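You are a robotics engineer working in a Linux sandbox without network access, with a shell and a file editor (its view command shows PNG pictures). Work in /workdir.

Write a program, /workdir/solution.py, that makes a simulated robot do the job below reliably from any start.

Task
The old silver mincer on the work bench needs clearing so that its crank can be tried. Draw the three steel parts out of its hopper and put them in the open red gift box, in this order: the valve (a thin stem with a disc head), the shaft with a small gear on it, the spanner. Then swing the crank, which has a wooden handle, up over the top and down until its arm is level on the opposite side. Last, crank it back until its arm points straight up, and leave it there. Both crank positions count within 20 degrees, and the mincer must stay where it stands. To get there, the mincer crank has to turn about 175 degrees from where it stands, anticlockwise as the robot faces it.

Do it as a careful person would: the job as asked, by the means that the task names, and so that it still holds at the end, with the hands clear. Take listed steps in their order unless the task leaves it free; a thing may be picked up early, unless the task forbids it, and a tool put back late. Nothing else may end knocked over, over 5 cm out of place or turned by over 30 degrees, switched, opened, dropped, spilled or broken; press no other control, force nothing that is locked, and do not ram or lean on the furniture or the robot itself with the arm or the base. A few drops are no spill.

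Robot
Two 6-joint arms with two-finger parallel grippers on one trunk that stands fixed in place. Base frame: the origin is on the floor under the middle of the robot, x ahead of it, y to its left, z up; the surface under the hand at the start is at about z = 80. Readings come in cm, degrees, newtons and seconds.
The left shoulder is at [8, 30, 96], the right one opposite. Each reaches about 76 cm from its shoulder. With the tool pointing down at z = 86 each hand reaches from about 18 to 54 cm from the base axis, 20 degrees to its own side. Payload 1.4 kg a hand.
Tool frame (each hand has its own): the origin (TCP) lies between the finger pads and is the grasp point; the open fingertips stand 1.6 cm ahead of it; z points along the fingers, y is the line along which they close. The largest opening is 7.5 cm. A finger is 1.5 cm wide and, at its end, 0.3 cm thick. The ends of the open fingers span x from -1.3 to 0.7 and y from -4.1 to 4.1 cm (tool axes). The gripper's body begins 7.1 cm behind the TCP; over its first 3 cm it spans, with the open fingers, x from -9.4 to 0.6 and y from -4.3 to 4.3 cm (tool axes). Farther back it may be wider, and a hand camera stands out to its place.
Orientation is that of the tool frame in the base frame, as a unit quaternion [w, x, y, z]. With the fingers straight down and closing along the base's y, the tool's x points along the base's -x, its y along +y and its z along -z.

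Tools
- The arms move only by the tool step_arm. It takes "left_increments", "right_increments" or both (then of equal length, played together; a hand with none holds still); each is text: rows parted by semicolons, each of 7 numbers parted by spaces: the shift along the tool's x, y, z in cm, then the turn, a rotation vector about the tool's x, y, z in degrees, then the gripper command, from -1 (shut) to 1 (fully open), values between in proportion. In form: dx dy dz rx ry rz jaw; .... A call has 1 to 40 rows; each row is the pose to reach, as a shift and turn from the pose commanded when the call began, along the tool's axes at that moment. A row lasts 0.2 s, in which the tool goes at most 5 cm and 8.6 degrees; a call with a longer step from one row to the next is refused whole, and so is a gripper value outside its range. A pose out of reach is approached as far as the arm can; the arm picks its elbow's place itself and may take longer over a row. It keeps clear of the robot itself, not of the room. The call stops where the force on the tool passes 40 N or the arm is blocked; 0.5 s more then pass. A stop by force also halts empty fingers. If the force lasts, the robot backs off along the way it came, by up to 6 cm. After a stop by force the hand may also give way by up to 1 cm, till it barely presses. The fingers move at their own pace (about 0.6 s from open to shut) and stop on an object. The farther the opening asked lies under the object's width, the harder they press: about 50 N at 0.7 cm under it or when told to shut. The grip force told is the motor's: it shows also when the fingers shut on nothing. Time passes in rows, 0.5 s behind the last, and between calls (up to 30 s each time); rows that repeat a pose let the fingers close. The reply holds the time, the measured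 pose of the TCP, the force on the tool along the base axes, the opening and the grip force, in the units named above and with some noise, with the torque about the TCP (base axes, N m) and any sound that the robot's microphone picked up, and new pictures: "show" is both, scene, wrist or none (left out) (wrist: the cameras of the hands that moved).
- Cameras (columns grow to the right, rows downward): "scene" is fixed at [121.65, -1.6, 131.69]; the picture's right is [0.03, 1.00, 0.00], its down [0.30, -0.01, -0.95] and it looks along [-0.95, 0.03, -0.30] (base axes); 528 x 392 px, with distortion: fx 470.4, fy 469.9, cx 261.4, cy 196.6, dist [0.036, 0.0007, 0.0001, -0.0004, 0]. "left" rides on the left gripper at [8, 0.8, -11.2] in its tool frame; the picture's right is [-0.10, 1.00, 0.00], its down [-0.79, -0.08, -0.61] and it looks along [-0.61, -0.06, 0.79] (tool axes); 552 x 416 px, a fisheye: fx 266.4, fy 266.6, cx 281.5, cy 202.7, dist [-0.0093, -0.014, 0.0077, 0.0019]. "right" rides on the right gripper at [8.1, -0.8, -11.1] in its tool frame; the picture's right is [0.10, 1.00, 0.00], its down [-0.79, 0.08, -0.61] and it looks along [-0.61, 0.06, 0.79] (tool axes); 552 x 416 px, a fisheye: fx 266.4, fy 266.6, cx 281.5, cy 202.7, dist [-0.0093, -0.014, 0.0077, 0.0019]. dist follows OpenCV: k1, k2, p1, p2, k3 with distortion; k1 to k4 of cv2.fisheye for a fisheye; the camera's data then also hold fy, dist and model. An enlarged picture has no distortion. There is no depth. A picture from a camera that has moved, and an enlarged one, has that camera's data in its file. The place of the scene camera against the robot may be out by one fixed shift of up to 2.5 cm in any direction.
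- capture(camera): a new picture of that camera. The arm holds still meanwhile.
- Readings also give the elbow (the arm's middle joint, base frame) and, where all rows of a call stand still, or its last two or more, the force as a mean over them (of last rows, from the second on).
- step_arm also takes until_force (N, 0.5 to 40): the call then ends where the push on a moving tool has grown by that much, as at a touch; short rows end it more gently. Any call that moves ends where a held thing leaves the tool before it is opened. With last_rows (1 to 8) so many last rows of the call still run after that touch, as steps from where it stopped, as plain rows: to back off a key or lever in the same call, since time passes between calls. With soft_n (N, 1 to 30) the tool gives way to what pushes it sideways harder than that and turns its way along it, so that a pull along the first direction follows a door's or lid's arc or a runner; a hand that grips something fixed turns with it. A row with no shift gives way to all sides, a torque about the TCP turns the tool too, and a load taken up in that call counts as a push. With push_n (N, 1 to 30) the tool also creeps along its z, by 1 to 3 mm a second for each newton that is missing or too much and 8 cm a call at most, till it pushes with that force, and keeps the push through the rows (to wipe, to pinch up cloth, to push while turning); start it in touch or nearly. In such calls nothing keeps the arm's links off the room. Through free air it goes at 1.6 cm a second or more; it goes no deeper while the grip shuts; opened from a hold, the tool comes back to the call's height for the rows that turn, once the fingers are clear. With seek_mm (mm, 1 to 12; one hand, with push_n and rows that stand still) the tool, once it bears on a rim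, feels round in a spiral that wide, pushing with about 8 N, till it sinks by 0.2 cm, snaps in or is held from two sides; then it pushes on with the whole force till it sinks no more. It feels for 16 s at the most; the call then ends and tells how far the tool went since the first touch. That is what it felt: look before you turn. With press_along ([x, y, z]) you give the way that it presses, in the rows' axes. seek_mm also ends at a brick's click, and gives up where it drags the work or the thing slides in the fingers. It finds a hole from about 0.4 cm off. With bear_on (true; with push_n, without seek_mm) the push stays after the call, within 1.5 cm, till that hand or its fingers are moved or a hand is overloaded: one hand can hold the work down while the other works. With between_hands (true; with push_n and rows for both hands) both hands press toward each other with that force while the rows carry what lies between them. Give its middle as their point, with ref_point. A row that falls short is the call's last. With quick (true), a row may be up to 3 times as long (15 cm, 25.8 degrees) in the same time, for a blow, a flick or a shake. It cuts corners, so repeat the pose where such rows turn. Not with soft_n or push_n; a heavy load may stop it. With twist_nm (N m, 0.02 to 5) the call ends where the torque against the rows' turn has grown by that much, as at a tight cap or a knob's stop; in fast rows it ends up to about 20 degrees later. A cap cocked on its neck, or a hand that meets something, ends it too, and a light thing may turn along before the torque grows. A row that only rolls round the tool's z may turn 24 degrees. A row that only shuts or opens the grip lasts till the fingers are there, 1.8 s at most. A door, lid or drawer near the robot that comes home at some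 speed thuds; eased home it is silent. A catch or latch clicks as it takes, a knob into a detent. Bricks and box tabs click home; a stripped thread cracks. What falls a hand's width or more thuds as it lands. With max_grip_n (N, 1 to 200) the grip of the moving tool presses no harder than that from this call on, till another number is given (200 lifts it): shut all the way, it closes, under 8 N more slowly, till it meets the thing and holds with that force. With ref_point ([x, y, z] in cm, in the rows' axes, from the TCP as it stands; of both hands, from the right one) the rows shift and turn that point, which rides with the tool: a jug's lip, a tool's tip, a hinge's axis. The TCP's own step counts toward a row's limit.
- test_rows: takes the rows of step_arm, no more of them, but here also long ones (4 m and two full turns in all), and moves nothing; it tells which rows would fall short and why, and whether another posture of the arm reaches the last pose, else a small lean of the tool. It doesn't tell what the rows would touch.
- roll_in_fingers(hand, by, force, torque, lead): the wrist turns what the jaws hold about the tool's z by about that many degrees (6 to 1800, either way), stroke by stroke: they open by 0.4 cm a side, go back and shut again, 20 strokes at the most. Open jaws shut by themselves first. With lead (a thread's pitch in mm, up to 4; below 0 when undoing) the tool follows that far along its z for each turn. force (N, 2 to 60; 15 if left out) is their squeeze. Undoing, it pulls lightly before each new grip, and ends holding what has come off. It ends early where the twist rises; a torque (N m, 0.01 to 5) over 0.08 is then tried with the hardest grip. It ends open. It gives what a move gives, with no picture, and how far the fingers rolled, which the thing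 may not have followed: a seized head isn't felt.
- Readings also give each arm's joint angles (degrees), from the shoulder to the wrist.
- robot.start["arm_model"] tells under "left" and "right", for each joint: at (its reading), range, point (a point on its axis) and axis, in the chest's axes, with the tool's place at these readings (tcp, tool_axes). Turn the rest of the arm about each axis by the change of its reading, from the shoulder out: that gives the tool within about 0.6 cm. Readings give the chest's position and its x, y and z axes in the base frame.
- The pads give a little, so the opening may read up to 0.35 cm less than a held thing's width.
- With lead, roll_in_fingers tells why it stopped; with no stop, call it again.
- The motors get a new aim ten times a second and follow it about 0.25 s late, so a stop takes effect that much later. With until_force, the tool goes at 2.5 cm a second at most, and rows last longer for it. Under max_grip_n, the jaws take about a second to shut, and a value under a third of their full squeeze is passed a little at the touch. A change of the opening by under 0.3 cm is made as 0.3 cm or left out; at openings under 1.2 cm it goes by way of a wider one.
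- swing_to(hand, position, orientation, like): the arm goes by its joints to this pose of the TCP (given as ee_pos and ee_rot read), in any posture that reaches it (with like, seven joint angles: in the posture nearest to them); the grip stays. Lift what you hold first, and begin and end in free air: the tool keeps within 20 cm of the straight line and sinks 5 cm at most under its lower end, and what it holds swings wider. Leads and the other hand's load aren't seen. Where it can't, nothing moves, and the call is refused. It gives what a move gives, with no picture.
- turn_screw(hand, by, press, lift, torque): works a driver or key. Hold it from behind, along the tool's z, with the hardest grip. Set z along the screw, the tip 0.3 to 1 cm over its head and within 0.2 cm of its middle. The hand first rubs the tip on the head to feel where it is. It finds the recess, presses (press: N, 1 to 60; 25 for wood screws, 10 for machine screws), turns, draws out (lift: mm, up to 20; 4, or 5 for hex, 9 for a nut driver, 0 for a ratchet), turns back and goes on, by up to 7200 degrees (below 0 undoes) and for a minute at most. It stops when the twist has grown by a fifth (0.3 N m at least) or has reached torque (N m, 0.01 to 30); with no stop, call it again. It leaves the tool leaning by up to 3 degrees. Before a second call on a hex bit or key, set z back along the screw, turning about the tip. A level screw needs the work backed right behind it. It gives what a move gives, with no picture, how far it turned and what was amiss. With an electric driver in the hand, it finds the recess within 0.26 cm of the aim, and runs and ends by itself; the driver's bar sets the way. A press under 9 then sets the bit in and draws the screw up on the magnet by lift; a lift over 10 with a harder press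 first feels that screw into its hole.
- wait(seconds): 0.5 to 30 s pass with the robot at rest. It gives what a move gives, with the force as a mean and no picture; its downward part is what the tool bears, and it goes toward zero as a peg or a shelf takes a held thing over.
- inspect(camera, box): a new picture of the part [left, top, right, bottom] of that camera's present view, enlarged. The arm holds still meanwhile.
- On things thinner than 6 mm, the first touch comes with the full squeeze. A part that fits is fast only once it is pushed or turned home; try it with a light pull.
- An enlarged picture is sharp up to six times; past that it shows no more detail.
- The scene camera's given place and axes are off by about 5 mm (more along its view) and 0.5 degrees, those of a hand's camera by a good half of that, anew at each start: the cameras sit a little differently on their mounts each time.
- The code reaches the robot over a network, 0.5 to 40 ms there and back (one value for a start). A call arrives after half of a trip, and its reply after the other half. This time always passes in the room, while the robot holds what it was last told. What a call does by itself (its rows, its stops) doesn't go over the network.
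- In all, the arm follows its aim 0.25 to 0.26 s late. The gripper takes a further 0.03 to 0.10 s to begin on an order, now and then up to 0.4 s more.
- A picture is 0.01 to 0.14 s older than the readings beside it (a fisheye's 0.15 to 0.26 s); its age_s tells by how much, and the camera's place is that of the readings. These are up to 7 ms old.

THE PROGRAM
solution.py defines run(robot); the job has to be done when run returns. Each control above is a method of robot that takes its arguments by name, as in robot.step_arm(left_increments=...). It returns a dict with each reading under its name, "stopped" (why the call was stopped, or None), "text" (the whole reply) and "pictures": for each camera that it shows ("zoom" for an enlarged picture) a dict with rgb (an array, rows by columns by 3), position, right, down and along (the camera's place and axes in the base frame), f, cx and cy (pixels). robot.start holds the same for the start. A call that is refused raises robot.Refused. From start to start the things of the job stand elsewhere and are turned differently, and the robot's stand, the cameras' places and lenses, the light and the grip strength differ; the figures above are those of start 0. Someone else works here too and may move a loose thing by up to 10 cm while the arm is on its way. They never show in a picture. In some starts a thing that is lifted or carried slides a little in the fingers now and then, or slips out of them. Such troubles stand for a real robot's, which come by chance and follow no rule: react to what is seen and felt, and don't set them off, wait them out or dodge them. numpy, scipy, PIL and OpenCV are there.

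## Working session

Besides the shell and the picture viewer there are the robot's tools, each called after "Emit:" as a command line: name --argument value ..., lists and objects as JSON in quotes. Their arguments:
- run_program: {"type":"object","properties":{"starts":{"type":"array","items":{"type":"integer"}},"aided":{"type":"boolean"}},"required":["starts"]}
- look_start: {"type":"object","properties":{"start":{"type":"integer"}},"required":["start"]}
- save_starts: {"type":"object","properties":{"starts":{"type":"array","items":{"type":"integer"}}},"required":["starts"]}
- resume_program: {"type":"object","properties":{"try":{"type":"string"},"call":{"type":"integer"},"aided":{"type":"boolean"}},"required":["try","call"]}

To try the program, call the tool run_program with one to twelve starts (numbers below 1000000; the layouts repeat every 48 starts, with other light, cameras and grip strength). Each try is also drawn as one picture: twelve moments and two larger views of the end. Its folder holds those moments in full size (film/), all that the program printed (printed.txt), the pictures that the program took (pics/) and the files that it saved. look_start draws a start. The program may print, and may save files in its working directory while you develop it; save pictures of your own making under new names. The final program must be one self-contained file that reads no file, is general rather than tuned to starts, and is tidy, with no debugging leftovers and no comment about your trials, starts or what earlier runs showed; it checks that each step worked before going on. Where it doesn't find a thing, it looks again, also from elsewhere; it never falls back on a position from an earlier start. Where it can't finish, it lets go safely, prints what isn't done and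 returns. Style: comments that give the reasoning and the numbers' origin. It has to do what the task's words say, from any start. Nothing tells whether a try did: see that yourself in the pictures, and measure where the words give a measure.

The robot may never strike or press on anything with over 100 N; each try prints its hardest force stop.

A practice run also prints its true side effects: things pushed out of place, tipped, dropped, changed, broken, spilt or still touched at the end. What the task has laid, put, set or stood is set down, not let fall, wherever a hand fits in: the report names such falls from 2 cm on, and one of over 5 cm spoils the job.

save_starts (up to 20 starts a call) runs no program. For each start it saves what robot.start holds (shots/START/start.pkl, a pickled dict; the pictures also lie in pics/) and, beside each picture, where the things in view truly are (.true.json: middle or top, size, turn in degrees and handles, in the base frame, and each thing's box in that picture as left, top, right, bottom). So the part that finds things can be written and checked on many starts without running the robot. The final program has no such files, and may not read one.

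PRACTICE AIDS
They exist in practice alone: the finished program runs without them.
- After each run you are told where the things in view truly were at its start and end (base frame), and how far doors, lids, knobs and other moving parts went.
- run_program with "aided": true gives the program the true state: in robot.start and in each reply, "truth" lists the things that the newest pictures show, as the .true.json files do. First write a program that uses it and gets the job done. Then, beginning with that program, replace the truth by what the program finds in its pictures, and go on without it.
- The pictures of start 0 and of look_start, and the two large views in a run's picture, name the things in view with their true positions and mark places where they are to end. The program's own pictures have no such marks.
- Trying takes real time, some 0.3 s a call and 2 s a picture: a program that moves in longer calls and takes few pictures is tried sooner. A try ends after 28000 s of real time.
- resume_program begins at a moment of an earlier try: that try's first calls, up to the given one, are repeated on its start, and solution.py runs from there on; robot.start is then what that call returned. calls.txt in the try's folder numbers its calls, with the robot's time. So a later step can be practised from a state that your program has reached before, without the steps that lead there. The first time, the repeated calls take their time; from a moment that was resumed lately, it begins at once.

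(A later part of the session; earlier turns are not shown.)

```bash
cd /workdir && cat src/c_things.py src/d_arms.py
```

```text
# -------------------------------------------------------------------- things
# All sizes were measured in enlarged pictures of the things, to about 0.5 mm.

BENCH = 80.0  # height of the bench's top


class Part:
    """A steel part. Its z runs from its middle to the head that stands out of the hopper, its x away
    from the robot through the spanner's flat side."""

    def __init__(self, name, pieces, middle, lean, socket, head, waist, tail_width, rest):
        self.name, self.shape = name, Shape(pieces)
        # The sockets stand in a row that is turned 25 degrees to the mincer, and lean along that row.
        self.seat = pose(middle, rot(Z, -25) @ rot(X, -lean))
        self.bare = [np.maximum(piece, [-np.inf, -np.inf, socket]) for piece in pieces]  # above the socket's mouth
        self.head_at, self.head_width = head  # where the left hand holds it, and how wide it is there
        self.waist_at, self.waist_width = waist  # the same for the right hand
        self.tail_width = tail_width
        # Lying on something level: its middle's height, its slope, and its waist's width as seen from above.
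        self.rests_at, self.slope, self.lying_width = rest


def spanner_pieces():
    jaw = [(3.33, 0.6), (3.33, 1.17), (4.2, 1.12), (4.9, 0.82), (4.9, 0.6)]
    handle, neck = [(-4.9, 0.44), (1.54, 0.44)], [(1.54, 0.44), (2.69, 1.12), (3.33, 1.17)]
    mirrored = [[(z, -y) for z, y in outline] for outline in (handle, neck, jaw)]
    return [plate(outline, 0.4) for outline in (handle + mirrored[0], neck + mirrored[1], jaw, mirrored[2])]


# The spanner stands close before the valve's stem, so the valve is taken by the rim of its disc: the pads
# begin 0.6 cm below the grasp point, which leaves 0.55 cm both to the rim and to the spanner's jaw.
VALVE = Part("valve", [lathe([(-5.4, 0.27), (3.7, 0.27)]), lathe([(3.7, 0.27), (4.4, 0.45)]),
                       lathe([(4.4, 0.45), (4.87, 0.79)]), lathe([(4.87, 0.79), (5.1, 1.7), (5.4, 1.7)], 20)],
             middle=(8.1, 0.2, 7.1), lean=27, socket=-2.9,
             head=(5.05, 3.4), waist=(0.0, 0.54), tail_width=0.54, rest=(1.0, 7.8, 0.54))
SHAFT = Part("shaft", [lathe([(-5.65, 0.42), (-1.65, 0.42)]), lathe([(-1.65, 0.6), (1.3, 0.6)]),
                       lathe([(-0.71, 1.18), (1.03, 1.18)], 16), lathe([(1.3, 0.36), (4.56, 0.36)]),
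                       lathe([(4.56, 0.44), (5.65, 0.44)])],
             middle=(4.6, -3.3, 7.3), lean=-14.6, socket=-2.9,
             head=(3.4, 0.8), waist=(-0.3, 2.36), tail_width=0.84, rest=(1.15, 0, 2.36))
SPANNER = Part("spanner", spanner_pieces(),
               middle=(6.85, 0.15, 6.8), lean=9, socket=-2.3,
               head=(3.3, 2.34), waist=(-0.7, 0.4), tail_width=0.4, rest=(0.2, 0, 0.88))
PARTS = [VALVE, SHAFT, SPANNER]

# The mincer's frame lies at the crank's pivot, with x along the crank's axis, away from the robot.
PIVOT_HEIGHT = 10.7
HOPPER_TOP = np.array([6.0, -1.0, 6.0])  # the middle of the hopper's mouth and of the parts in it
ALONG_X = pose(R=rot(Y, 90))


def hopper_pieces():
    """The hopper's wall in 24 staves, from its oval, slightly tilted mouth down to the barrel."""
    angles = np.linspace(0, 2 * np.pi, 25)
    circle = np.stack([np.cos(angles), np.sin(angles), 0 * angles], 1)
    mouth = pose([5.84, -0.42, 4.71], rot(Y, -4.1) @ rot(X, -1.6) @ rot(Z, -28.6))
    throat = pose([5.74, -0.54, 1.0], rot(Z, -28.6))
    rings = np.stack([apply(T, circle * [a - wall, b - wall, 0])
                      for T, a, b in ((mouth, 3.7, 4.81), (throat, 2.94, 3.9)) for wall in (0, 0.3)], 1)
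    return [rings[i:i + 2].reshape(-1, 3) for i in range(24)]


BODY = hopper_pieces() + placed(ALONG_X, [lathe(profile, 16) for profile in (
    [(-0.72, 1.39), (0.47, 1.39)], [(0.5, 1.06), (1.45, 1.06)],  # hub and neck
    [(1.45, 1.68), (2.2, 2.32), (3.5, 2.89), (10.5, 2.9)], [(10.55, 3.41), (13.15, 3.41)])])  # barrel and ring
# The four-legged foot and the strands at the outlet are only kept clear of, so rough hulls will do.
FOOT = [lathe([(-PIVOT_HEIGHT, 5.5), (-2.5, 2)]) + 6.3 * X, block((13, -3.5, -PIVOT_HEIGHT), (20.5, 3.5, 3))]

# The crank's angle counts from level on the robot's right, up over the top (90) to level on its left (180).
CRANK_RADIUS = 17.28
CRANK_AT_REST = 5.7
HANDLE_TIP = -9.17
HANDLE_WIDTH = 2.34
CRANK_MIDDLE = np.array([-3.0, -12, 0])
CRANK = placed(pose([0, -CRANK_RADIUS, 0]) @ ALONG_X, [
    lathe([(HANDLE_TIP, 0.7), (-8, 1.09), (-6.5, 1.17), (-5, 1.17), (-3, 1.01), (-1.42, 0.81)], 16),
    lathe([(-1.42, 1.14), (-0.64, 1.14)], 16)]) + [
    np.vstack([block((-0.29, 0, -1.03), (0.11, 0, 1.03)),
               block((-1.17, -CRANK_RADIUS, -0.49), (-0.77, -CRANK_RADIUS, 0.49))])]


def crank_turn(angle):
    return pose(R=rot(X, -angle))


# The gift box's frame lies on the bench under its middle.
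BOX_HALF, BOX_WALL, BOX_HEIGHT, BOX_FLOOR = 6.55, 0.25, 9.7, 0.7
BOX = Shape([block((BOX_HALF - BOX_WALL, -BOX_HALF, 0), (BOX_HALF, BOX_HALF, BOX_HEIGHT)) @ rot(Z, turn).T
             for turn in (0, 90, 180, 270)])

# A finger is a wedge with one flat side at x = 0.58; its sections are (z, x of the slanting side, thickness).
FINGER = [(1.4, -0.53, 0.27), (0.5, -1.34, 0.37), (-1.5, -2.95, 0.76), (-4.2, -5.2, 1.9),
          (-4.8, -9.4, 2.7), (-6.3, -9.4, 2.7)]
PALM = [block((-9.4, -4.3, -9), (0.6, 4.3, -6.3)), lathe([(-17, 3), (-9, 3)], 8) - 4.41 * X]
CAMERA = [block((-1.5, -1.3, -12.8), (8, 1.3, -11.8)), block((7.2, -2, -14.1), (10.6, 2, -10.7))]


def finger_pieces(opening, sections=FINGER, margin=0.0):
    rings = [block((x - margin, opening / 2 - margin, z + margin), (0.58 + margin, opening / 2 + t + margin, z))
             for z, x, t in sections]
    return [np.vstack(pair) * [1, side, 1] for side in (1, -1) for pair in zip(rings, rings[1:])]


def fingertips(opening, held=(), length=5.0):
    """The last cm of the fingers, whose outline is plain, with the pieces that they hold."""
    return Shape([*finger_pieces(opening), *held], cut=FINGER[0][0] - length)


# ---------------------------------------------------------------------- arms
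# Links and limits are those of robot.start["arm_model"], the limits drawn in by 2 degrees.

UPPER_ARM, FOREARM, WRIST = 26.39, 25.23, 7.4
WRIST_TO_TCP = np.array([4.41, 0, 16.62])
ZEROS = np.array([0, 90, 13.76, 76.29, 0, 0])  # the joints' readings with the arm stretched out level
LOWEST, HIGHEST = np.array([-148, -88, 2, -88, -88, -118]), np.array([148, 118, 175, 88, 88, 118])
STIFFNESS = np.array([80, 80, 80, 10, 10, 10])  # N m a radian: the force readings against the joints' lag


class Trouble(Exception):
    """A step has gone wrong, or can't be done as things stand."""


def solve_joints(base, T):
    """Joint angles for one or many tool poses, and by how many cm the arm could stretch farther."""
    R = T[..., :3, :3]
    wrist = T[..., :3, 3] - R @ WRIST_TO_TCP - base
    heading = np.arctan2(wrist[..., 1], wrist[..., 0])
    ahead = np.stack([np.cos(heading), np.sin(heading), 0 * heading], -1)
    x_side, y_side, z_side = ((R[..., k] * np.cross(Z, ahead)).sum(-1) for k in range(3))
    tilt = np.arctan2((R[..., 2] * ahead).sum(-1), -R[..., 2, 2])
    out = np.hypot(wrist[..., 0], wrist[..., 1]) - 2 - WRIST * np.sin(tilt)
    up = wrist[..., 2] + WRIST * np.cos(tilt)
    span = np.hypot(out, up)
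    bend = np.arccos(((span ** 2 - UPPER_ARM ** 2 - FOREARM ** 2) / (2 * UPPER_ARM * FOREARM)).clip(-1, 1))
    rise = np.arctan2(up, out) + np.arctan2(FOREARM * np.sin(bend), UPPER_ARM + FOREARM * np.cos(bend))
    angles = [heading, -rise, bend, rise - bend - tilt, np.arcsin(z_side.clip(-1, 1)), np.arctan2(x_side, y_side)]
    return np.degrees(np.stack(angles, -1)) + ZEROS, UPPER_ARM + FOREARM - span


def joint_places(base, joints):
    """Where the elbow and the wrist's two joints are."""
    heading, drop, bend, nod = (joints - ZEROS)[:4]
    slopes = np.radians(np.cumsum([drop, bend, nod + 90]))
    links = np.stack([np.cos(slopes), 0 * slopes, -np.sin(slopes)], 1) * [[UPPER_ARM], [FOREARM], [WRIST]]
    return base + (2 * X + np.cumsum(links, 0)) @ rot(Z, heading).T


def tool_pose(base, joints):
    heading, drop, bend, nod, side, roll = joints - ZEROS
    R = rot(Z, heading) @ rot(Y, drop + bend + nod) @ rot(X, side) @ pointing(0, 0, roll)
    return pose(joint_places(base, joints)[2] + R @ WRIST_TO_TCP, R)


class Belief:
    """A Kalman filter over everything that the pictures tell about, in named groups of numbers.

    The hands lie up to 2 cm and 6 degrees from their readings. One constant offset for each joint explains
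    that to about 0.2 cm and 0.7 degrees; the rest, the play, holds only near one posture. Every sight of a
    known shape tells something about both."""

    PLAY = 0.5  # degrees in each joint

    def __init__(self):
        sizes = {"left": 6, "right": 6, "left play": 6, "right play": 6,  # joint offsets
                 "mincer": 4, "box": 4,  # x, y, z, heading
                 "crank": 1, "part": 6}  # its angle; shift and turn of the part in hand or about to be taken
        ends = np.cumsum(list(sizes.values()))
        self.slots = {name: slice(end - size, end) for (name, size), end in zip(sizes.items(), ends)}
        self.state, self.covariance = np.zeros(ends[-1]), np.zeros((ends[-1], ends[-1]))
        for side in ("left", "right"):
            self.reset(side, 0, [0.7, 2.2, 2.5, 3, 1.8, 3])
            self.reset(side + " play", 0, self.PLAY)

    def __getitem__(self, name):
        return self.state[self.slots[name]]

    def scale(self, name, factor):
        slot = self.slots[name]
        self.state[slot] *= factor
        self.covariance[slot] *= factor
        self.covariance[:, slot] *= factor

    def loosen(self, name, deviations):
        slot = self.slots[name]
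        self.covariance[slot, slot] += np.diag(np.square(deviations) * np.ones(len(self[name])))

    def reset(self, name, values, deviations):
        self.scale(name, 0)
        self.state[self.slots[name]] = values
        self.loosen(name, deviations)

    def travel(self, side, degrees):
        """What was learnt about an arm's play fades over some 40 degrees of its joints' travel."""
        kept = np.exp(-degrees / 40)
        self.scale(side + " play", kept)
        self.loosen(side + " play", self.PLAY * np.sqrt(1 - kept ** 2))

    def standing(self, name):
        return pose(self[name][:3], rot(Z, self[name][3]))

    def stand(self, name, T, height, shift, turn):
        self.reset(name, [*T[:2, 3], height, turn_of(T[:3, :3])[2]], [shift, shift, 0.2, turn])

    def effect(self, place, centre):
        """How each number of the state nudges the pose that the function place gives."""
        before, columns = place(), []
        for i in range(len(self.state)):
            self.state[i] += 0.01
            columns.append(nudge_between(before, place(), centre) / 0.01)
            self.state[i] -= 0.01
        return np.array(columns).T

    def learn(self, J, doubt, match):
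        gain = self.covariance @ J.T @ inv(doubt)
        self.state += gain @ match.d
        self.covariance -= gain @ (doubt - match.covariance) @ gain.T


class Arm:
    """One arm, steered in true poses: its readings corrected by the belief."""

    def __init__(self, robot, side, belief):
        self.robot, self.side, self.belief = robot, side, belief
        self.base = np.array([6, 30 if side == "left" else -30, 96])
        # The place of rest lies before the crank's sweep, and outside the other arm's room.
        self.rest = pose([36, 30 if side == "left" else -42, 108], pointing(-10, 45))
        self.reply = self.reading = self.joints = self.width = None
        self.note(robot.start)
        self.opening, self.laden = 7.5, False
        self.aim = self.joints  # the joint angles last commanded
        self.way = np.zeros(6)  # the direction in which each joint last turned
        self.sag = np.zeros(6)  # how far each joint gives under the load
        self.lens = View(robot.start["pictures"][side], inv(self.reading))  # the camera in the tool's frame
        self.mount = np.eye(4)
        self.calibrate_camera(robot.start["pictures"][side])

    def note(self, reply):
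        w, x, y, z = reply[self.side + "_ee_rot"]
        self.reading = pose(reply[self.side + "_ee_pos"], Rotation.from_quat([x, y, z, w]).as_matrix())
        self.reply, self.joints = reply, solve_joints(self.base, self.reading)[0]
        self.width = reply[self.side + "_width"]

    @property
    def offsets(self):
        return self.belief[self.side] + self.belief[self.side + " play"]

    @property
    def pose(self):
        return tool_pose(self.base, self.joints + self.offsets)

    def slack(self, T):
        """How well poses are in reach, in cm of stretch or 8 degrees to a joint's limit; below 0 they aren't."""
        joints, spare = solve_joints(self.base, np.asarray(T))
        joints = joints - self.offsets
        return np.minimum(spare, np.minimum(joints - LOWEST, HIGHEST - joints).min(-1) / 8)

    @staticmethod
    def friction(joints):
        """By how many degrees each joint stops short of its aim; the shoulder's grows with its load."""
        drop, bend = np.radians(joints - ZEROS)[1:3]
        out = UPPER_ARM * np.cos(drop) + FOREARM * np.cos(drop + bend)
        return np.array([0.17, max(0.3, 0.019 * out), 0.55, 0.5, 0.33, 0.25])

    def send(self, aims, **options):
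        """Commands joint angles row by row. Tells whether all rows were in reach."""
        before, poses = self.joints, [tool_pose(self.base, self.aim)]
        for aim in aims:
            poses += line(poses[-1], tool_pose(self.base, aim), 4.8, 8.3)  # a row may go 5 cm and 8.6 degrees
        for first in range(0, len(poses) - 1, 40):
            rows = [inv(poses[first]) @ T for T in poses[first + 1:first + 41]]
            text = ";".join(" ".join("%.4f" % value for value in (*T[:3, 3], *turn_of(T[:3, :3]),
                                                                  self.opening / 3.75 - 1)) for T in rows)
            self.note(self.robot.step_arm(**{self.side + "_increments": text}, **options))
            stopped, short = self.reply["stopped"], "out of reach" in self.reply["text"]
            if stopped or short:
                break
        self.belief.travel(self.side, norm(self.joints - before))
        self.aim = aims[-1]
        if stopped or short:  # the next rows count from where the arm is; a row that fell short keeps its lead
            self.aim, self.way = self.joints + (0 if stopped else (self.aim - self.joints).clip(-3, 3)), np.zeros(6)
        if stopped:
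            self.note(self.robot.wait(seconds=1))  # fingers that have lost their part need time to shut
        if self.laden and self.width < 0.1:
            self.laden = False
            raise Trouble("the part has slipped out of the %s hand" % self.side)
        if stopped:
            raise Trouble(stopped)
        return not short

    def follow(self, path):
        """Goes through true poses, each joint led by its friction and sag so that it ends where it should."""
        at = start = self.joints
        lead, aims = self.aim - at, []
        for goal in solve_joints(self.base, np.array(path))[0] - self.offsets:
            turning, far = np.abs(goal - at) > 0.1, np.abs(goal - start) > 2
            way = np.where(turning, np.sign(goal - at), self.way)
            # A joint that goes on a little the same way keeps the lead that it has just proved to need.
            # One that turns back a little gets less than its friction, as falling short is easier to mend.
            fresh = self.sag + way * self.friction(goal) * np.where(far, 1, 0.7)
            lead = np.where(far | (way != self.way), fresh, lead)
            at, self.way = np.where(turning, goal, at), way
            aims.append(at + lead)
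            aims[-1][2] = max(aims[-1][2], ZEROS[2] + 3)  # the elbow never goes through its straight place
        if not self.send(aims):
            return
        given = self.aim - self.joints - self.way * self.friction(self.joints)
        if norm(self.joints - start) > 10:  # no load here gives 2 degrees: more than that is a miscounted aim
            self.aim = self.aim - given + given.clip(-2, 2)
        self.sag += np.where(self.way * (self.joints - start) > 0.3, 0.5 * (given.clip(-2, 2) - self.sag), 0)

    def pull(self, path, force):
        """Goes through true poses, each joint led so that a hand that is held back pulls with a force along them.
        A plain move pulls askew then, as the arm is twice as stiff sideways as upward, and the wrist nods."""
        goals = solve_joints(self.base, np.array(path))[0] - self.offsets
        along = unit(path[-1][:3, 3] - path[0][:3, 3])
        levers = np.array([tool_pose(self.base, self.joints + self.offsets + turn)[:3, 3] for turn in np.eye(6)])
        torques = force * np.degrees(levers - self.pose[:3, 3]) @ along / 100
        self.way = np.sign(goals[-1] - goals[0])
        self.send(list(goals + self.sag + self.way * self.friction(self.joints) + np.degrees(torques / STIFFNESS)))

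    def way_between(self, start, goal, step):
        """The straight way; where that leaves the reach, the joints' own way, which doesn't."""
        path = line(start, goal, step)
        if self.slack(path).min() > 0:
            return path
        ends = solve_joints(self.base, np.array([start, goal]))[0]
        return [tool_pose(self.base, joints) for joints in np.linspace(*ends, len(path) + 1)[1:]]

    def move(self, goal, step=3.0, within=np.inf):
        """Goes straight to goal, step cm a row, and corrects itself until it is within so many cm."""
        if self.slack(goal) < -0.7:
            raise Trouble("a pose is out of the %s arm's reach" % self.side)
        self.follow(self.way_between(self.pose, goal, step))
        for _ in range(5):
            if norm(self.pose[:3, 3] - goal[:3, 3]) > within:
                self.follow([goal])

    def grip(self, opening, **options):
        self.opening, self.laden = min(opening, 7.5), False
        self.send([self.aim], **options)

    def shut_on(self, width, force=200):
        """Shuts the fingers. Tells whether they stand at a thing's width; the pads give by up to 0.35 cm."""
        self.grip(0, max_grip_n=force)
        return max(width - 0.6, 0.1) < self.width < width + 0.25

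    def way_back(self, T):
        """The way from a pose among the things to the place of rest: first back along the fingers."""
        clear = next((backed(T, by) for by in (12, 8, 4) if self.slack(backed(T, by)) > 0.3), T)
        return line(T, clear, 1.5) + self.way_between(clear, self.rest, 3)

    def withdraw(self):
        """Lets go of anything but a carried part, and takes the hand to its place of rest."""
        if not self.laden:
            self.grip(self.width + 2)  # no wider while things may stand close by
        if norm(self.pose[:3, 3] - self.rest[:3, 3]) > 3:
            self.follow(self.way_back(self.pose))
        if not self.laden:
            self.grip(7.5)

    def calibrate_camera(self, picture):
        """The camera sits some 3 mm and 0.3 degrees from its given place; the fingertips show where."""
        view = View(picture, inv(self.reading))
        match = fit(view, fingertips(self.width, length=3.4), np.eye(4), view.eye, spread(0.28, 0.3, view.eye))
        if match.quality > 0.3:
            self.mount = inv(match.pose)

    def look(self, points=None, margin=1.5):
        """A new picture, enlarged to the given points with a margin in cm."""
        if points is None:
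            picture = self.robot.capture(camera=self.side)["pictures"][self.side]
        else:
            local = apply(inv(self.pose @ self.mount), points)
            pixels = self.lens.project(local)
            rim = margin * self.lens.focal[0] / norm(local.mean(0) - self.lens.eye)
            size = np.array(self.lens.rgb.shape[1::-1])
            low = (pixels.min(0) - rim).clip(0, size - 60)
            high = (pixels.max(0) + rim).clip(low + 60, size)
            picture = self.robot.inspect(camera=self.side, box=[int(v) for v in (*low, *high)])["pictures"]["zoom"]
        return View(picture, self.pose @ self.mount @ inv(self.reading))

    def screen(self):
        """The hand, as it hides things from a camera."""
        return Shape(finger_pieces(self.width, margin=0.12) + PALM), self.pose

    def sight(self, view, shape, place, centre, screens=(), good=0.3, faults=(0.08, 0.5), **options):
        """Looks in this hand's view for a shape near the pose that the function place gives, and learns from
        it. Tells whether it was found. centre is a point in the shape's frame, about the middle of what shows."""
        view.pose = self.pose @ self.mount @ self.lens.pose
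        centre = apply(place(), centre)
        J = self.belief.effect(place, centre) - self.belief.effect(lambda: self.pose, centre)
        doubt = J @ self.belief.covariance @ J.T + spread(*faults, centre)
        match = fit(view, shape, place(), centre, doubt, [self.screen(), *screens], **options)
        if match.quality < good or match.count < 40:
            return False
        self.belief.learn(J, doubt, match)
        return True
```

```bash
cd /workdir && cat src/e_plan.py
```

```text
# ------------------------------------------------------------------ planning

LEFT_AXES = np.array([[0, 0, 1], [0, 1, 0], [-1, 0, 0]], float)  # fingers along a part's x, camera toward its tail
LEAD = 26  # tilted by so much, the hand's lopsided body stands squarely over its fingers and fits into the box


def left_hold(part):
    """The left tool's pose in the part's frame."""
    return pose([0, 0, part.head_at], LEFT_AXES)


def right_hold(at, lead):
    """The right tool's pose in a part's frame: a quarter turn round it from the left's, clear of that hand,
    and with the part's head lead degrees ahead."""
    return pose([0, 0, at], rot(Z, 90) @ LEFT_AXES @ rot(Y, -lead))


def corner_gap(a, b):
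    """Signed distance from the quarter plane where a and b are both below zero."""
    return np.hypot(np.maximum(a, 0), np.maximum(b, 0)) + np.minimum(np.maximum(a, b), 0)


def rod_gap(points, a, b, radius):
    """Distance of points from a round rod that goes from a to b."""
    along = ((points - a) @ (b - a) / ((b - a) @ (b - a))).clip(0, 1)
    return norm(points - a - along[..., None] * (b - a), axis=-1) - radius


def mincer_rods(mincer, angle):
    """The mincer, roughly, as rods: handle, arm, barrel, and hopper with its parts and feet."""
    end = apply(crank_turn(angle), [0, -CRANK_RADIUS, 0])
    rods = [(end + (HANDLE_TIP + 0.8) * X, end - X, 1.2), (end - X, 0 * X, 1.1), (2 * X, 11 * X, 3.5),
            ([6, 0, -8], [7, 0, 9], 5.5)]
    return [(apply(mincer, a), apply(mincer, b), radius) for a, b, radius in rods]


def tool_poses(settings):
    """Poses from rows of x, y, z, heading, tilt, and a lean about the level line of that heading."""
    T = np.tile(np.eye(4), (len(settings), 1, 1))
    T[:, :3, :3] = Rotation.from_euler("ZXY", settings[:, [3, 5, 4]] * [1, 1, -1], degrees=True).as_matrix()
    T[:, :3, :3] = T[:, :3, :3] @ pointing(0, 0)
    T[:, :3, 3] = settings[:, :3]
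    return T


def climb(merit, start, scatter, rounds, draws=120):
    """Random search: each round draws settings like the best fifth of the last. Gives the best and its merit."""
    rng = np.random.default_rng(0)
    best, covariance = start, np.diag(np.square(scatter))
    for _ in range(rounds):
        tries = np.vstack([best, rng.multivariate_normal(best, covariance, draws)])
        merits = merit(tries)
        steps = tries[np.argsort(-merits)[:draws // 5]] - best
        best, covariance = best + steps[0], 0.4 * covariance + 0.6 * steps.T @ steps / len(steps)
    return best, merits.max()


class Laying:
    """The search for a way to lay a part, held at a given pose in the tool, on the box's floor.

    A part is only 1.3 cm shorter than the box is wide, the crank may stand over the box, and a far box can
    only be reached with the hand tilted toward its near wall. So the poses with the most room are searched,
    as settings for tool_poses in the box's frame."""

    def __init__(self, arm, part, held, opening, box, laid, rods):
        self.arm, self.part, self.held, self.box = arm, part, held, box
        inner = np.vstack([apply(held, part.shape.wire(1.0)), Shape(finger_pieces(opening) + PALM).wire(1.0)])
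        outer = Shape(CAMERA).wire(1.0)  # the camera stays outside the box, the rest inside its walls
        self.points = np.float32(np.vstack([inner, outer]))
        self.outward = np.float32(np.r_[-np.ones(len(inner)), np.ones(len(outer))])
        rods = [(np.float32(apply(inv(box), a)), np.float32(apply(inv(box), b)), radius) for a, b, radius in rods]
        self.rods = [rod for rod in rods if rod_gap(10 * Z, *rod) < 25]
        self.laid = [apply(T, [-5 * Z, 5 * Z]) for T in laid]
        self.bearing = bearing(apply(inv(box), arm.base), 0 * Z)

    def survey(self, settings):
        """The room to all sides, which is below zero where the arm doesn't reach, and the lowest point's height."""
        T = tool_poses(settings)
        moved = self.points @ np.float32(T[:, :3, :3].transpose(0, 2, 1)) + np.float32(T[:, None, :3, 3])
        beyond = np.abs(moved[..., :2]).max(-1) - BOX_HALF + BOX_WALL / 2
        gaps = [corner_gap(self.outward * beyond - BOX_WALL / 2, moved[..., 2] - BOX_HEIGHT).min(1)]
        gaps += [rod_gap(moved, *rod).min(1) - 0.2 for rod in self.rods]  # the crank's place is less sure
        return np.min(gaps + [2 * self.arm.slack(self.box @ T)], axis=0), moved[..., 2].min(1)

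    def lowered(self, settings):
        """The settings with z counted from where the hand or the part comes within 0.2 cm of the floor."""
        lowest = (tool_poses(settings)[:, 2, :3] @ self.points.T).min(1)
        return np.c_[settings[:, :2], BOX_FLOOR + 0.2 - lowest + np.abs(settings[:, 2]), settings[:, 3:]]

    def merit(self, settings):
        """Room beyond 1 cm is worth little. Next come a fall of under 2 cm, and fingertips that don't come down
        on the parts laid before."""
        settings = self.lowered(settings)
        room = self.survey(settings)[0]
        fall = (tool_poses(settings) @ self.held)[:, 2, 3] - BOX_FLOOR - self.part.rests_at
        twist = np.abs(settings[:, 3] - self.bearing) + np.abs(settings[:, 5])
        merit = np.minimum(room, 1 + 0.1 * (room - 1)) - 0.002 * twist
        merit -= 0.05 * fall + 0.1 * np.maximum(fall - 1.5, 0) + 3 * np.maximum(fall - 4, 0)
        return merit + sum(0.1 * np.minimum(rod_gap(settings[:, :3], a, b, 0) - 2.5, 0) for a, b in self.laid)

    def way_up(self, end):
        """The way out of the box and past the crank, 1.5 cm a step, and the least room on it.
        A dozen ways are followed at once, since the roomiest at first may end under the handle."""
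        rng = np.random.default_rng(0)
        scatter = np.array([0.45, 0.45, 0, 3, 3, 3])
        ways, least, costs = end[None, None], self.survey(end[None])[0], np.zeros(1)
        while self.survey(ways[0, -1:])[1][0] < BOX_HEIGHT + 5.5:  # the handle ends 4 cm over the rim
            parents = np.arange(240) % len(ways)
            changes = rng.standard_normal((240, 6)).clip(-2, 2) * np.linspace(0, 1.5, 240)[:, None] * (scatter > 0)
            steps = changes * scatter + [0, 0, 1.5, 0, 0, 0]
            halfway, room = (self.survey(ways[parents, -1] + share * steps)[0] for share in (0.5, 1))
            least = np.min([least[parents], halfway, room], axis=0)
            costs = costs[parents] + 0.015 * (changes ** 2).sum(1) - 0.2 * np.minimum(room, 2)
            kept = np.argsort(costs - 3 * np.minimum(least, 1))[:12]
            ways = np.concatenate([ways[parents], (ways[parents, -1] + steps)[:, None]], 1)[kept]
            least, costs = least[kept], costs[kept]
        return ways[0], least[0]

    def best(self):
        """Settings from the box's floor up to over it, and their merit; None where there is no way."""
        ends = []
        for heading in self.bearing + np.arange(-75, 76, 25):
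            start = np.r_[-(pointing(heading, LEAD) @ self.held[:3, 3])[:2], 0, heading, LEAD, 0]
            ends.append(climb(self.merit, start, [1.5, 1.5, 0.5, 10, 8, 12], 14))
        found, worth = None, -np.inf
        for settings, merit in sorted(ends, key=lambda end: -end[1]):
            end = self.lowered(settings[None])
            room = self.survey(end)[0][0]
            if room > 0.3 and merit > worth + 0.05:
                way, least = self.way_up(end[0])
                merit -= min(room, 1) - min(least, 1)
                if least > 0.3 and merit > worth:
                    found, worth = way, merit
        return found, worth


def room_for(arm, poses, points, obstacles):
    """The least room that some points of the tool, and the forearm, have at these poses; below zero where
    they don't fit or the arm doesn't reach."""
    poses = np.array(poses)
    places = np.array([joint_places(arm.base, joints) for joints in solve_joints(arm.base, poses)[0]])
    links = np.vstack([np.linspace(places[:, k], places[:, k + 1], 8).reshape(-1, 3) for k in (0, 1)])
    moved = points @ poses[:, :3, :3].transpose(0, 2, 1) + poses[:, None, :3, 3]
    behind_fingers = moved[:, points[:, 2] < -5]  # only the fingers and the part may touch the bench
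    return min(obstacles.distance(moved).min(), obstacles.distance(links).min() - 3.5,  # the links' half thickness
               behind_fingers[..., 2].min() - BENCH, 2 * arm.slack(poses).min())


def roomiest(arm, poses, merits, points, obstacles):
    """Of many tool poses, the one whose merit and room on the way back add up to most; None where none has room."""
    best, worth = None, -np.inf
    reached = np.flatnonzero((arm.slack(poses) > 0.2) & np.isfinite(merits))
    for i in reached[np.argsort(-merits[reached])][:150]:
        if merits[i] + 1 > worth:  # room counts up to 1 cm
            room = room_for(arm, [poses[i], *arm.way_back(poses[i])[1::2]], points, obstacles)
            if room > 0.2 and merits[i] + min(room, 1) > worth:
                best, worth = poses[i], merits[i] + min(room, 1)
    return best


def hand_points(width, more):
    """Points on the hand, with the fingers both at a thing's width and so many cm wider."""
    fingers = Shape(finger_pieces(width) + finger_pieces(width + more))
    return np.vstack([fingers.wire(0.8), Shape(PALM + CAMERA).wire(1.5)])


def hopper_grasp(arm, part, T, obstacles):
    """A tool pose that takes a part by its head where it leans in the hopper at T, or None."""
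    turns = np.array(list(product(range(0, 360, 15), range(-75, 76, 15))))
    poses = np.array([T @ pose(R=rot(Z, spin)) @ left_hold(part) @ pose(R=rot(Y, lead)) for spin, lead in turns])
    askew = np.abs((turns[:, 0] + 45) % 90 - 45) * (part is SPANNER)  # the fingers would twist it by so much
    return roomiest(arm, poses, -0.01 * (np.abs(turns[:, 1]) + askew), hand_points(part.head_width, 2.5), obstacles)


def way_out(arm, part, T, obstacles):
    """The direction, between its axis and straight up, in which a part that leans in the hopper is best lifted."""
    def room(way):
        steps = np.arange(2, 12)[:, None] * way
        moved = apply(T, part.shape.wire(1.0)) + steps[:, None]
        return min(obstacles.distance(moved).min(), arm.slack(shifted(arm.pose, 5 * way)), 0.5) + 0.2 * way[2]

    return max((unit(T[:3, 2] + up * Z) for up in (0, 0.4, 1, 2, 6)), key=room)


def bench_grasp(arm, part, T, obstacles):
    """A tool pose that takes a part by its waist where it lies on the bench at T, or None.

    The fingertips come down to the bench. The hand is best tilted along the part as it has to be in the box;
    it may lean sideways only as far as the higher finger still reaches below the part's middle."""
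    axis = T[:3, 2] * [1, 1, 0]
    middle = apply(T, part.waist_at * Z)
    heading = bearing(0 * axis, axis)
    settings = np.array([[*middle, heading + turn, tilt, lean] for turn, tilt, lean
                         in product((0, 180), range(2, 45, 6), range(-32, 33, 4))])
    poses = tool_poses(settings)
    opened, shut = (np.array([finger_pieces(width, FINGER[:2])[k] @ poses[:, 2, :3].T for k in (0, 1)]).min(1)
                    for width in (part.lying_width + 2, part.lying_width))  # each finger's lowest point
    rise = BENCH - middle[2] - opened.min(0)
    poses[:, :3, 3] += poses[:, :3, 2] * (rise / poses[:, 2, 2])[:, None]
    below = -(shut.max(0) + rise)
    merits = 2 * np.minimum(below, 0.4) - 0.015 * np.abs(settings[:, 4] - LEAD) - 0.01 * np.abs(settings[:, 5])
    return roomiest(arm, poses, np.where(below > 0, merits, -np.inf), hand_points(part.lying_width, 2), obstacles)


def bench_place(arm, part, held, mincer, taker, obstacles):
    """A tool pose that lays a held part on the free bench before the mincer, in the taker's reach; or None."""
    spots = apply(mincer, list(product((-14, -10), range(-12, 21, 4), [0])))
    settings = np.array([[x, y, BENCH, bearing(taker.base, (x, y)) + turn, tilt, 0] for (x, y, _), turn, tilt
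                         in product(spots, (0, -30, -60), range(2, 45, 8))])
    poses, carried = tool_poses(settings), apply(held, part.shape.wire(1.0))
    points = np.vstack([carried, hand_points(arm.width, 1.2)])
    poses[:, 2, 3] += 0.1 - (poses[:, 2, :3] @ points.T).min(1)
    poses[:, :2, 3] -= (poses[:, :3, :3] @ held[:3, 3])[:, :2]
    fall = (poses @ held)[:, 2, 3] - BENCH - part.rests_at
    settings[:, 2], settings[:, 4] = BENCH + 1.5, LEAD
    merits = 0.5 * np.minimum(taker.slack(tool_poses(settings)), 2) - 0.5 * fall
    return roomiest(arm, poses, merits, points, obstacles)
```

```bash
cd /workdir && cat src/f_scene.py
```

```text
# ------------------------------------------------------------------- looking

# In the mincer's frame: where the hands look at it from, 6 cm or more before the handle's sweep.
LEFT_POST = pose([-16, 12, 14], pointing(-30, 52))
RIGHT_POST = pose([-16, -14, 16], pointing(30, 52))


def redness(view):
    """The pixels of the gift box's paper; the bench's orange wood has more green than that."""
    red, rest = view.rgb[..., 0].astype(float), view.rgb[..., 1:].max(2).astype(float)
    return (red - rest > 0.55 * red) & (red > 45)


def box_agreement(view, red, boxes, screens):
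    """For each pose of the box, the pixels of its outer walls that are red, less those that aren't and less the
    red ones in its opening, which tells it from shut red things; and the red share of its walls."""
    across, up = np.meshgrid(np.linspace(-5.6, 5.6, 7), np.linspace(1, 8.7, 5))
    wall = np.stack([BOX_HALF + 0 * up, across, up], -1).reshape(-1, 3)
    opening = np.stack([across, 1.4 * (up - 4.85), BOX_HEIGHT + 0 * up], -1).reshape(-1, 3)
    turns = [rot(Z, turn) for turn in (0, 90, 180, 270)]
    points = np.vstack([wall @ R.T for R in turns] + [opening])
    normals = np.repeat([R @ X for R in turns] + [Z], len(wall), axis=0)
    is_wall = normals[:, 2] == 0
    points = points @ boxes[:, :3, :3].transpose(0, 2, 1) + boxes[:, None, :3, 3]
    sight = view.eye - points
    area = np.maximum(((normals @ boxes[:, :3, :3].transpose(0, 2, 1)) * sight).sum(2), 0) / norm(sight, axis=2) ** 3
    pixels = view.project(points)
    area *= view.read(view.open_pixels(BENCH, screens), pixels)
    seen_red = area * view.read(red, pixels)
    good, whole = seen_red[:, is_wall].sum(1), area[:, is_wall].sum(1)
    return good - 0.7 * (whole - good) - seen_red[:, ~is_wall].sum(1), good / (whole + 1e-9)


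def loose_poses(spots, slopes, along, away, rng):
    """A part's poses at random headings, with its point along z at the spots and its x about along away."""
    headings, slopes = rng.uniform(0, 2 * np.pi, len(spots)), np.radians(slopes) * np.ones(len(spots))
    axes = np.stack([np.cos(slopes) * np.cos(headings), np.cos(slopes) * np.sin(headings), np.sin(slopes)], 1)
    sides = unit(np.cross(axes, away))
    T = np.tile(np.eye(4), (len(spots), 1, 1))
    T[:, :3] = np.stack([np.cross(sides, axes), sides, axes, spots - along * axes], -1)
    return T


class Scene:
    """Where the things are believed to be, and the ways to look for them."""

    def __init__(self, robot):
        self.belief, self.rng = Belief(), np.random.default_rng(0)
        self.left, self.right = (Arm(robot, side, self.belief) for side in ("left", "right"))
        self.belief.reset("crank", CRANK_AT_REST, 1)
        self.seats = {part: part.seat for part in PARTS}  # the parts in the hopper, in the mincer's frame
        self.laid = {}  # the parts in the box, in its frame
        self.part = self.anchor = self.nominal = None

    def mincer(self):
        return self.belief.standing("mincer")

    def box(self):
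        return self.belief.standing("box")

    def angle(self):
        return self.belief["crank"][0]

    def crank(self):
        return self.mincer() @ crank_turn(self.angle())

    def track(self, part, anchor, nominal, shift, turn):
        """Follows a part from now on, at the pose nominal in the frame that the function anchor gives.
        It may be shifted and turned from there by so much along and about that frame's axes."""
        self.part, self.anchor, self.nominal = part, anchor, nominal
        self.belief.reset("part", 0, [*shift, *turn])

    def track_loose(self, part, T, shift=(1, 1, 0.1), turn=(1, 1, 5)):
        self.track(part, lambda: pose(T[:3, 3]), pose(R=T[:3, :3]), shift, turn)

    def part_pose(self):
        shift, turn = np.split(self.belief["part"], 2)
        return self.anchor() @ pose(shift, rot(turn, norm(turn))) @ self.nominal

    def mincer_pieces(self, crank=True, without=None):
        """The mincer with the parts that are in it, in its own frame."""
        parts = [piece for part, seat in self.seats.items() if part is not without for piece in placed(seat, part.bare)]
        return BODY + parts + (placed(crank_turn(self.angle()), CRANK) if crank else [])

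    def mincer_screen(self, **choice):
        return Shape(self.mincer_pieces(**choice) + FOOT), self.mincer()

    def obstacles(self, without=None):
        mincer = self.mincer_pieces(without=without) + FOOT
        return Shape(placed(self.mincer(), mincer) + [apply(self.box(), BOX.corners)])

    # The mincer and its crank

    def see_mincer(self, arm, view, crank=False, **options):
        """Without the crank as a rule, which may have turned. The body mirrors the bench, so its outline is faint."""
        return arm.sight(view, Shape(self.mincer_pieces(crank)), self.mincer, HOPPER_TOP, good=0.2, **options)

    def check_mincer(self):
        """Tells whether the mincer is about where it was."""
        arm = self.left
        arm.move(self.mincer() @ LEFT_POST)
        self.belief.loosen("mincer", [0.5, 0.5, 0, 2])
        view = arm.look(apply(self.mincer(), np.vstack(self.mincer_pieces(crank=False))), 4)
        return self.see_mincer(arm, view, draws=8000)

    def find_mincer(self):
        """Searches all of the bench that both arms reach, from one place after another."""
        arm, shape = self.left, Shape(self.mincer_pieces())
        for position, heading in (([40, 17, 110], -20), ([40, 4, 112], -12), ([41, 28, 110], -35)):
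            arm.move(pose(position, pointing(heading, 43)))
            view = arm.look()
            guess = pose([60, 5, BENCH + PIVOT_HEIGHT])
            centre = apply(guess, HOPPER_TOP)
            doubt = spread([7, 7, 0.3], [0.1, 0.1, 4], centre) + spread(0.7, 3, centre, arm.pose[:3, 3])
            match = fit(view, shape, guess, centre, doubt, [arm.screen()], draws=40000, finalists=16)
            if match.quality > 0.2:
                self.belief.stand("mincer", match.pose, BENCH + PIVOT_HEIGHT, 3, 4)
                if self.see_mincer(arm, view, crank=True, draws=12000) and self.check_mincer():
                    # The hands rest over the bench from now on, so that nothing can slip to the floor.
                    self.left.rest[0, 3] = self.right.rest[0, 3] = self.mincer()[0, 3] - 14
                    return
        raise Trouble("the mincer isn't found")

    def see_crank(self, arm, view):
        return arm.sight(view, Shape(CRANK), self.crank, CRANK_MIDDLE, [self.mincer_screen(crank=False)], good=0.25)

    def find_crank(self, arm):
        """Only friction holds the crank, and a jolt lets it sink. So it is looked for near its last angle,
        and failing that at all angles that the bench leaves it."""
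        view, shape, screens = arm.look(), Shape(CRANK), [arm.screen(), self.mincer_screen(crank=False)]

        def score(angle):
            T = self.mincer() @ crank_turn(angle)
            centre = apply(T, CRANK_MIDDLE)
            doubt = spread(0.4, 1, centre) + spread(0, [4, 0, 0], centre, T[:3, 3], T[:3, :3])
            return fit(view, shape, T, centre, doubt, screens, draws=600, finalists=2).score

        last = self.angle()
        for angles in (last + np.arange(-24, 25, 8), np.arange(-30, 211, 8)):
            self.belief.reset("crank", max(angles, key=score), 5)
            if self.see_crank(arm, view):
                return
        self.belief.reset("crank", last, 5)
        raise Trouble("the crank isn't found")

    # The gift box

    def see_box(self, view):
        return self.right.sight(view, BOX, self.box, 6 * Z, [self.mincer_screen()], good=0.4)

    def check_box(self):
        """Someone may have moved the box. Tells whether it is about where it was."""
        arm = self.right
        self.belief.loosen("box", [1.2, 1.2, 0, 5])
        view = arm.look()
        if not self.see_box(view):
            return False
        if norm(apply(self.crank(), [-5, -CRANK_RADIUS, 0]) - apply(self.box(), BOX_HEIGHT * Z)) < 16:
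            self.belief.loosen("crank", 1)  # the hand has to pass close by the handle
            self.see_crank(arm, view)
        return True

    def search_box(self):
        """Tries the box at all places near something red that is in the right arm's reach."""
        arm = self.right
        view = arm.look()
        red = redness(view)
        spots = view.on_level(np.argwhere(red)[:, ::-1], BENCH + BOX_HEIGHT / 2)
        spots = spots[norm(spots - arm.base, axis=1) < 85, :2]
        spots, counts = np.unique((spots / 3).round() * 3, axis=0, return_counts=True)
        grid = np.array([spot for spot in product(np.arange(20, 90, 1.5), np.arange(-80, 30, 1.5))
                         if (norm(spots[counts > 10] - spot, axis=1) < 8).any()])
        if not len(grid):
            return False
        boxes = np.array([pose([x, y, BENCH], R) for R in [rot(Z, turn) for turn in range(0, 90, 10)] for x, y in grid])
        agreement, share = box_agreement(view, red, boxes, [arm.screen(), self.mincer_screen()])
        self.belief.stand("box", boxes[agreement.argmax()], BENCH, 2, 6)
        return share[agreement.argmax()] > 0.55 and self.see_box(view)

    def find_box(self):
        for position, heading in (([40, -30, 108], 0), ([42, -16, 110], -10), ([40, -42, 108], 15)):
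            self.right.move(pose(position, pointing(heading, 34)))
            if self.search_box():
                return
        raise Trouble("the gift box isn't found")

    # The part that is tracked

    def see_seated(self, arm):
        """Looks at the hopper and then at the part in it. A part that is missed there has to be searched for."""
        part = self.part
        around = [apply(each.seat, np.vstack(each.bare)) for each in PARTS] + [HOPPER_TOP + [[0, 5, -3], [0, -5, -3]]]
        view = arm.look(apply(self.mincer(), np.vstack(around + [apply(self.seats[part], part.head_at * Z)])))
        if not self.see_mincer(arm, view):
            raise Trouble("the mincer isn't where it was")
        if not arm.sight(view, Shape(part.bare), self.part_pose, part.head_at * Z,
                         [self.mincer_screen(without=part)], draws=1000, finalists=4):
            del self.seats[part]
            raise Trouble("the %s isn't where it was in the hopper" % part.name)

    def close_up(self, arm):
        return arm.look(apply(self.part_pose(), self.part.shape.corners), 2.5)

    def see_loose(self, arm, **options):
        screens = [self.mincer_screen(), (BOX, self.box())]
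        return arm.sight(self.close_up(arm), self.part.shape, self.part_pose, 0 * Z, screens, **options)

    def see_held(self, arm, other):
        """Looks at the part between the hands. The other hand's fingertips show where that hand truly is."""
        view = arm.look(np.vstack([apply(self.part_pose(), self.part.shape.corners), other.pose[:3, 3]]), 2.5)
        if other.laden:  # the long edges of the fingers alone could be matched anywhere along them
            whole = fingertips(other.width, placed(inv(other.pose) @ self.part_pose(), self.part.shape.pieces))
            arm.sight(view, whole, lambda: other.pose, 0 * Z, faults=(0.3, 1.5))
        arm.sight(view, fingertips(other.width), lambda: other.pose, 0 * Z, [(self.part.shape, self.part_pose())])
        return arm.sight(view, self.part.shape, self.part_pose, 0 * Z, [other.screen()])

    def see_near_end(self):
        """The direction in which the right camera sees the nearer end of the part in its hand. It sees the part
        nearly end on, which is too little to measure it by but shows well whether it has slid."""
        arm, view, T = self.right, self.close_up(self.right), self.part_pose()
        doubt = spread([0.6, 0.1, 0.3], [1.5, 8, 1.5], arm.pose[:3, 3], axes=arm.pose[:3, :3])
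        match = fit(view, self.part.shape, T, arm.pose[:3, 3], doubt, [arm.screen()])
        return unit(min(apply(inv(view.pose) @ match.pose, [5 * Z, -5 * Z]), key=norm))

    # A part that has fallen

    def over_box(self):
        return np.abs((inv(self.box()) @ self.part_pose())[:2, 3]).max() < BOX_HALF

    def search_part(self, arm, part, poses, shift, turn):
        """Looks for a part at many poses, from which it may be shifted and turned by so much, and checks the best
        fit, either way round, in a picture of its own. The part is tracked there if it is found."""
        def best_fit(view, guesses, **options):
            return max((fit(view, part.shape, T, T[:3, 3], spread(shift, turn, T[:3, 3]), screens, **options)
                        for T in guesses), key=Match.distinctness)

        screens = [arm.screen(), self.mincer_screen(), (BOX, self.box())]
        view = arm.look(poses[::20, :3, 3], 5)
        T = best_fit(view, likeliest(view, part.shape, poses, screens), draws=600, finalists=3).pose
        best = best_fit(arm.look(apply(T, part.shape.corners), 2.5), [T, pose(T[:3, 3], rot(Z, 180) @ T[:3, :3])])
        if best.distinctness() < 0.16:  # parts reach 0.2 to 0.35, clutter 0.1
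            return False
        self.track_loose(part, best.pose, shift, turn)
        if self.over_box():
            self.laid[part] = inv(self.box()) @ best.pose
        return True

    def search_level(self, arm, part, frame, half):
        """Looks for a part that lies within a square, half cm to each side of a frame's origin."""
        spots = apply(frame, np.c_[self.rng.uniform(-half, half, (400 * half ** 2, 2)), np.zeros(400 * half ** 2)])
        poses = loose_poses(spots + part.rests_at * Z, part.slope, 0, -Z, self.rng)
        return self.search_part(arm, part, poses, (0.8, 0.8, 0.1), (1.5, 1.5, 5))

    def search_floor(self, part):
        """Looks for a part in the box, from where the right hand stands over it."""
        return self.search_level(self.right, part, shifted(self.box(), (BOX_FLOOR + 0.3) * Z), 5)

    def search_box_for(self, part):
        arm, middle = self.right, apply(self.box(), 18 * Z)  # the hand passes 3 cm over the crank there
        for tilt in range(15, 50, 5):
            over = pose(middle, pointing(bearing(arm.base, middle), tilt))
            if arm.slack(over) > 0.3:
                arm.follow(arm.way_back(over)[::-1] + [over])
                found = self.search_floor(part)
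                arm.withdraw()
                return found
        return False

    def search_bench(self, arm, spot, part):
        """Looks at the bench about a spot, as steeply as the arm can from above the parts in the hopper.
        Each tilt has the distance that puts the spot 20 degrees off the camera's axis, clear of the fingers."""
        heading = bearing(arm.base, spot)
        for tilt, distance in ((10, 10), (20, 16), (30, 24), (38, 33)):
            above = pose(spot + 28 * Z - distance * rot(Z, heading) @ X, pointing(heading, tilt))
            if arm.slack(above) > 0.3:
                arm.move(above)
                found = self.search_level(arm, part, pose(spot), 12)
                arm.move(arm.rest)
                return found
        return False

    def search_hopper(self, part):
        """Looks for a part that stands in the hopper at any lean, its tail among the sockets. One view can't
        tell that lean, so both hands look. The part gets a new seat."""
        left, right = self.left, self.right
        left.move(self.mincer() @ LEFT_POST)
        tails = apply(self.mincer(), self.rng.normal(HOPPER_TOP - [0, -0.5, 3.5], [1.8, 2.2, 1.2], (60000, 3)))
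        away = unit(tails[0] - left.pose[:3, 3])
        poses = loose_poses(tails, self.rng.uniform(10, 90, len(tails)), -5.3, away, self.rng)
        found = self.search_part(left, part, poses, (1, 1, 1), (8, 8, 8)) and self.see_loose(left)
        if found:
            right.move(self.mincer() @ RIGHT_POST)
            found = self.see_loose(right)
            right.move(right.rest)
        left.move(left.rest)
        if found:
            self.seats[part] = inv(self.mincer()) @ self.part_pose()
        return found

    def find_part(self, part):
        """Searches the hopper, the box and the bench for a part, beginning near where it was last known to be."""
        last, over_box = self.part_pose()[:3, 3], self.over_box()
        places = [(norm(apply(self.mincer(), HOPPER_TOP)[:2] - last[:2]), self.search_hopper),
                  (0 if over_box else 30, self.search_box_for)]
        for x, y in product(self.mincer()[0, 3] + np.array([-12, 6]), range(-48, 43, 18)):
            spot = np.array([x, y, BENCH])
            for rank, arm in enumerate(sorted((self.left, self.right), key=lambda arm: norm(spot - arm.base))):
                places.append((norm(spot[:2] - last[:2]) + 10 * rank, partial(self.search_bench, arm, spot)))
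        if any(search(part) for _, search in sorted(places, key=lambda place: place[0])):
            return
        if not over_box:
            raise Trouble("the %s isn't found" % part.name)
        # It fell over the opening and lies nowhere else, so the near wall or the other parts hide it.
        self.laid[part] = inv(self.box()) @ self.part_pose()
```

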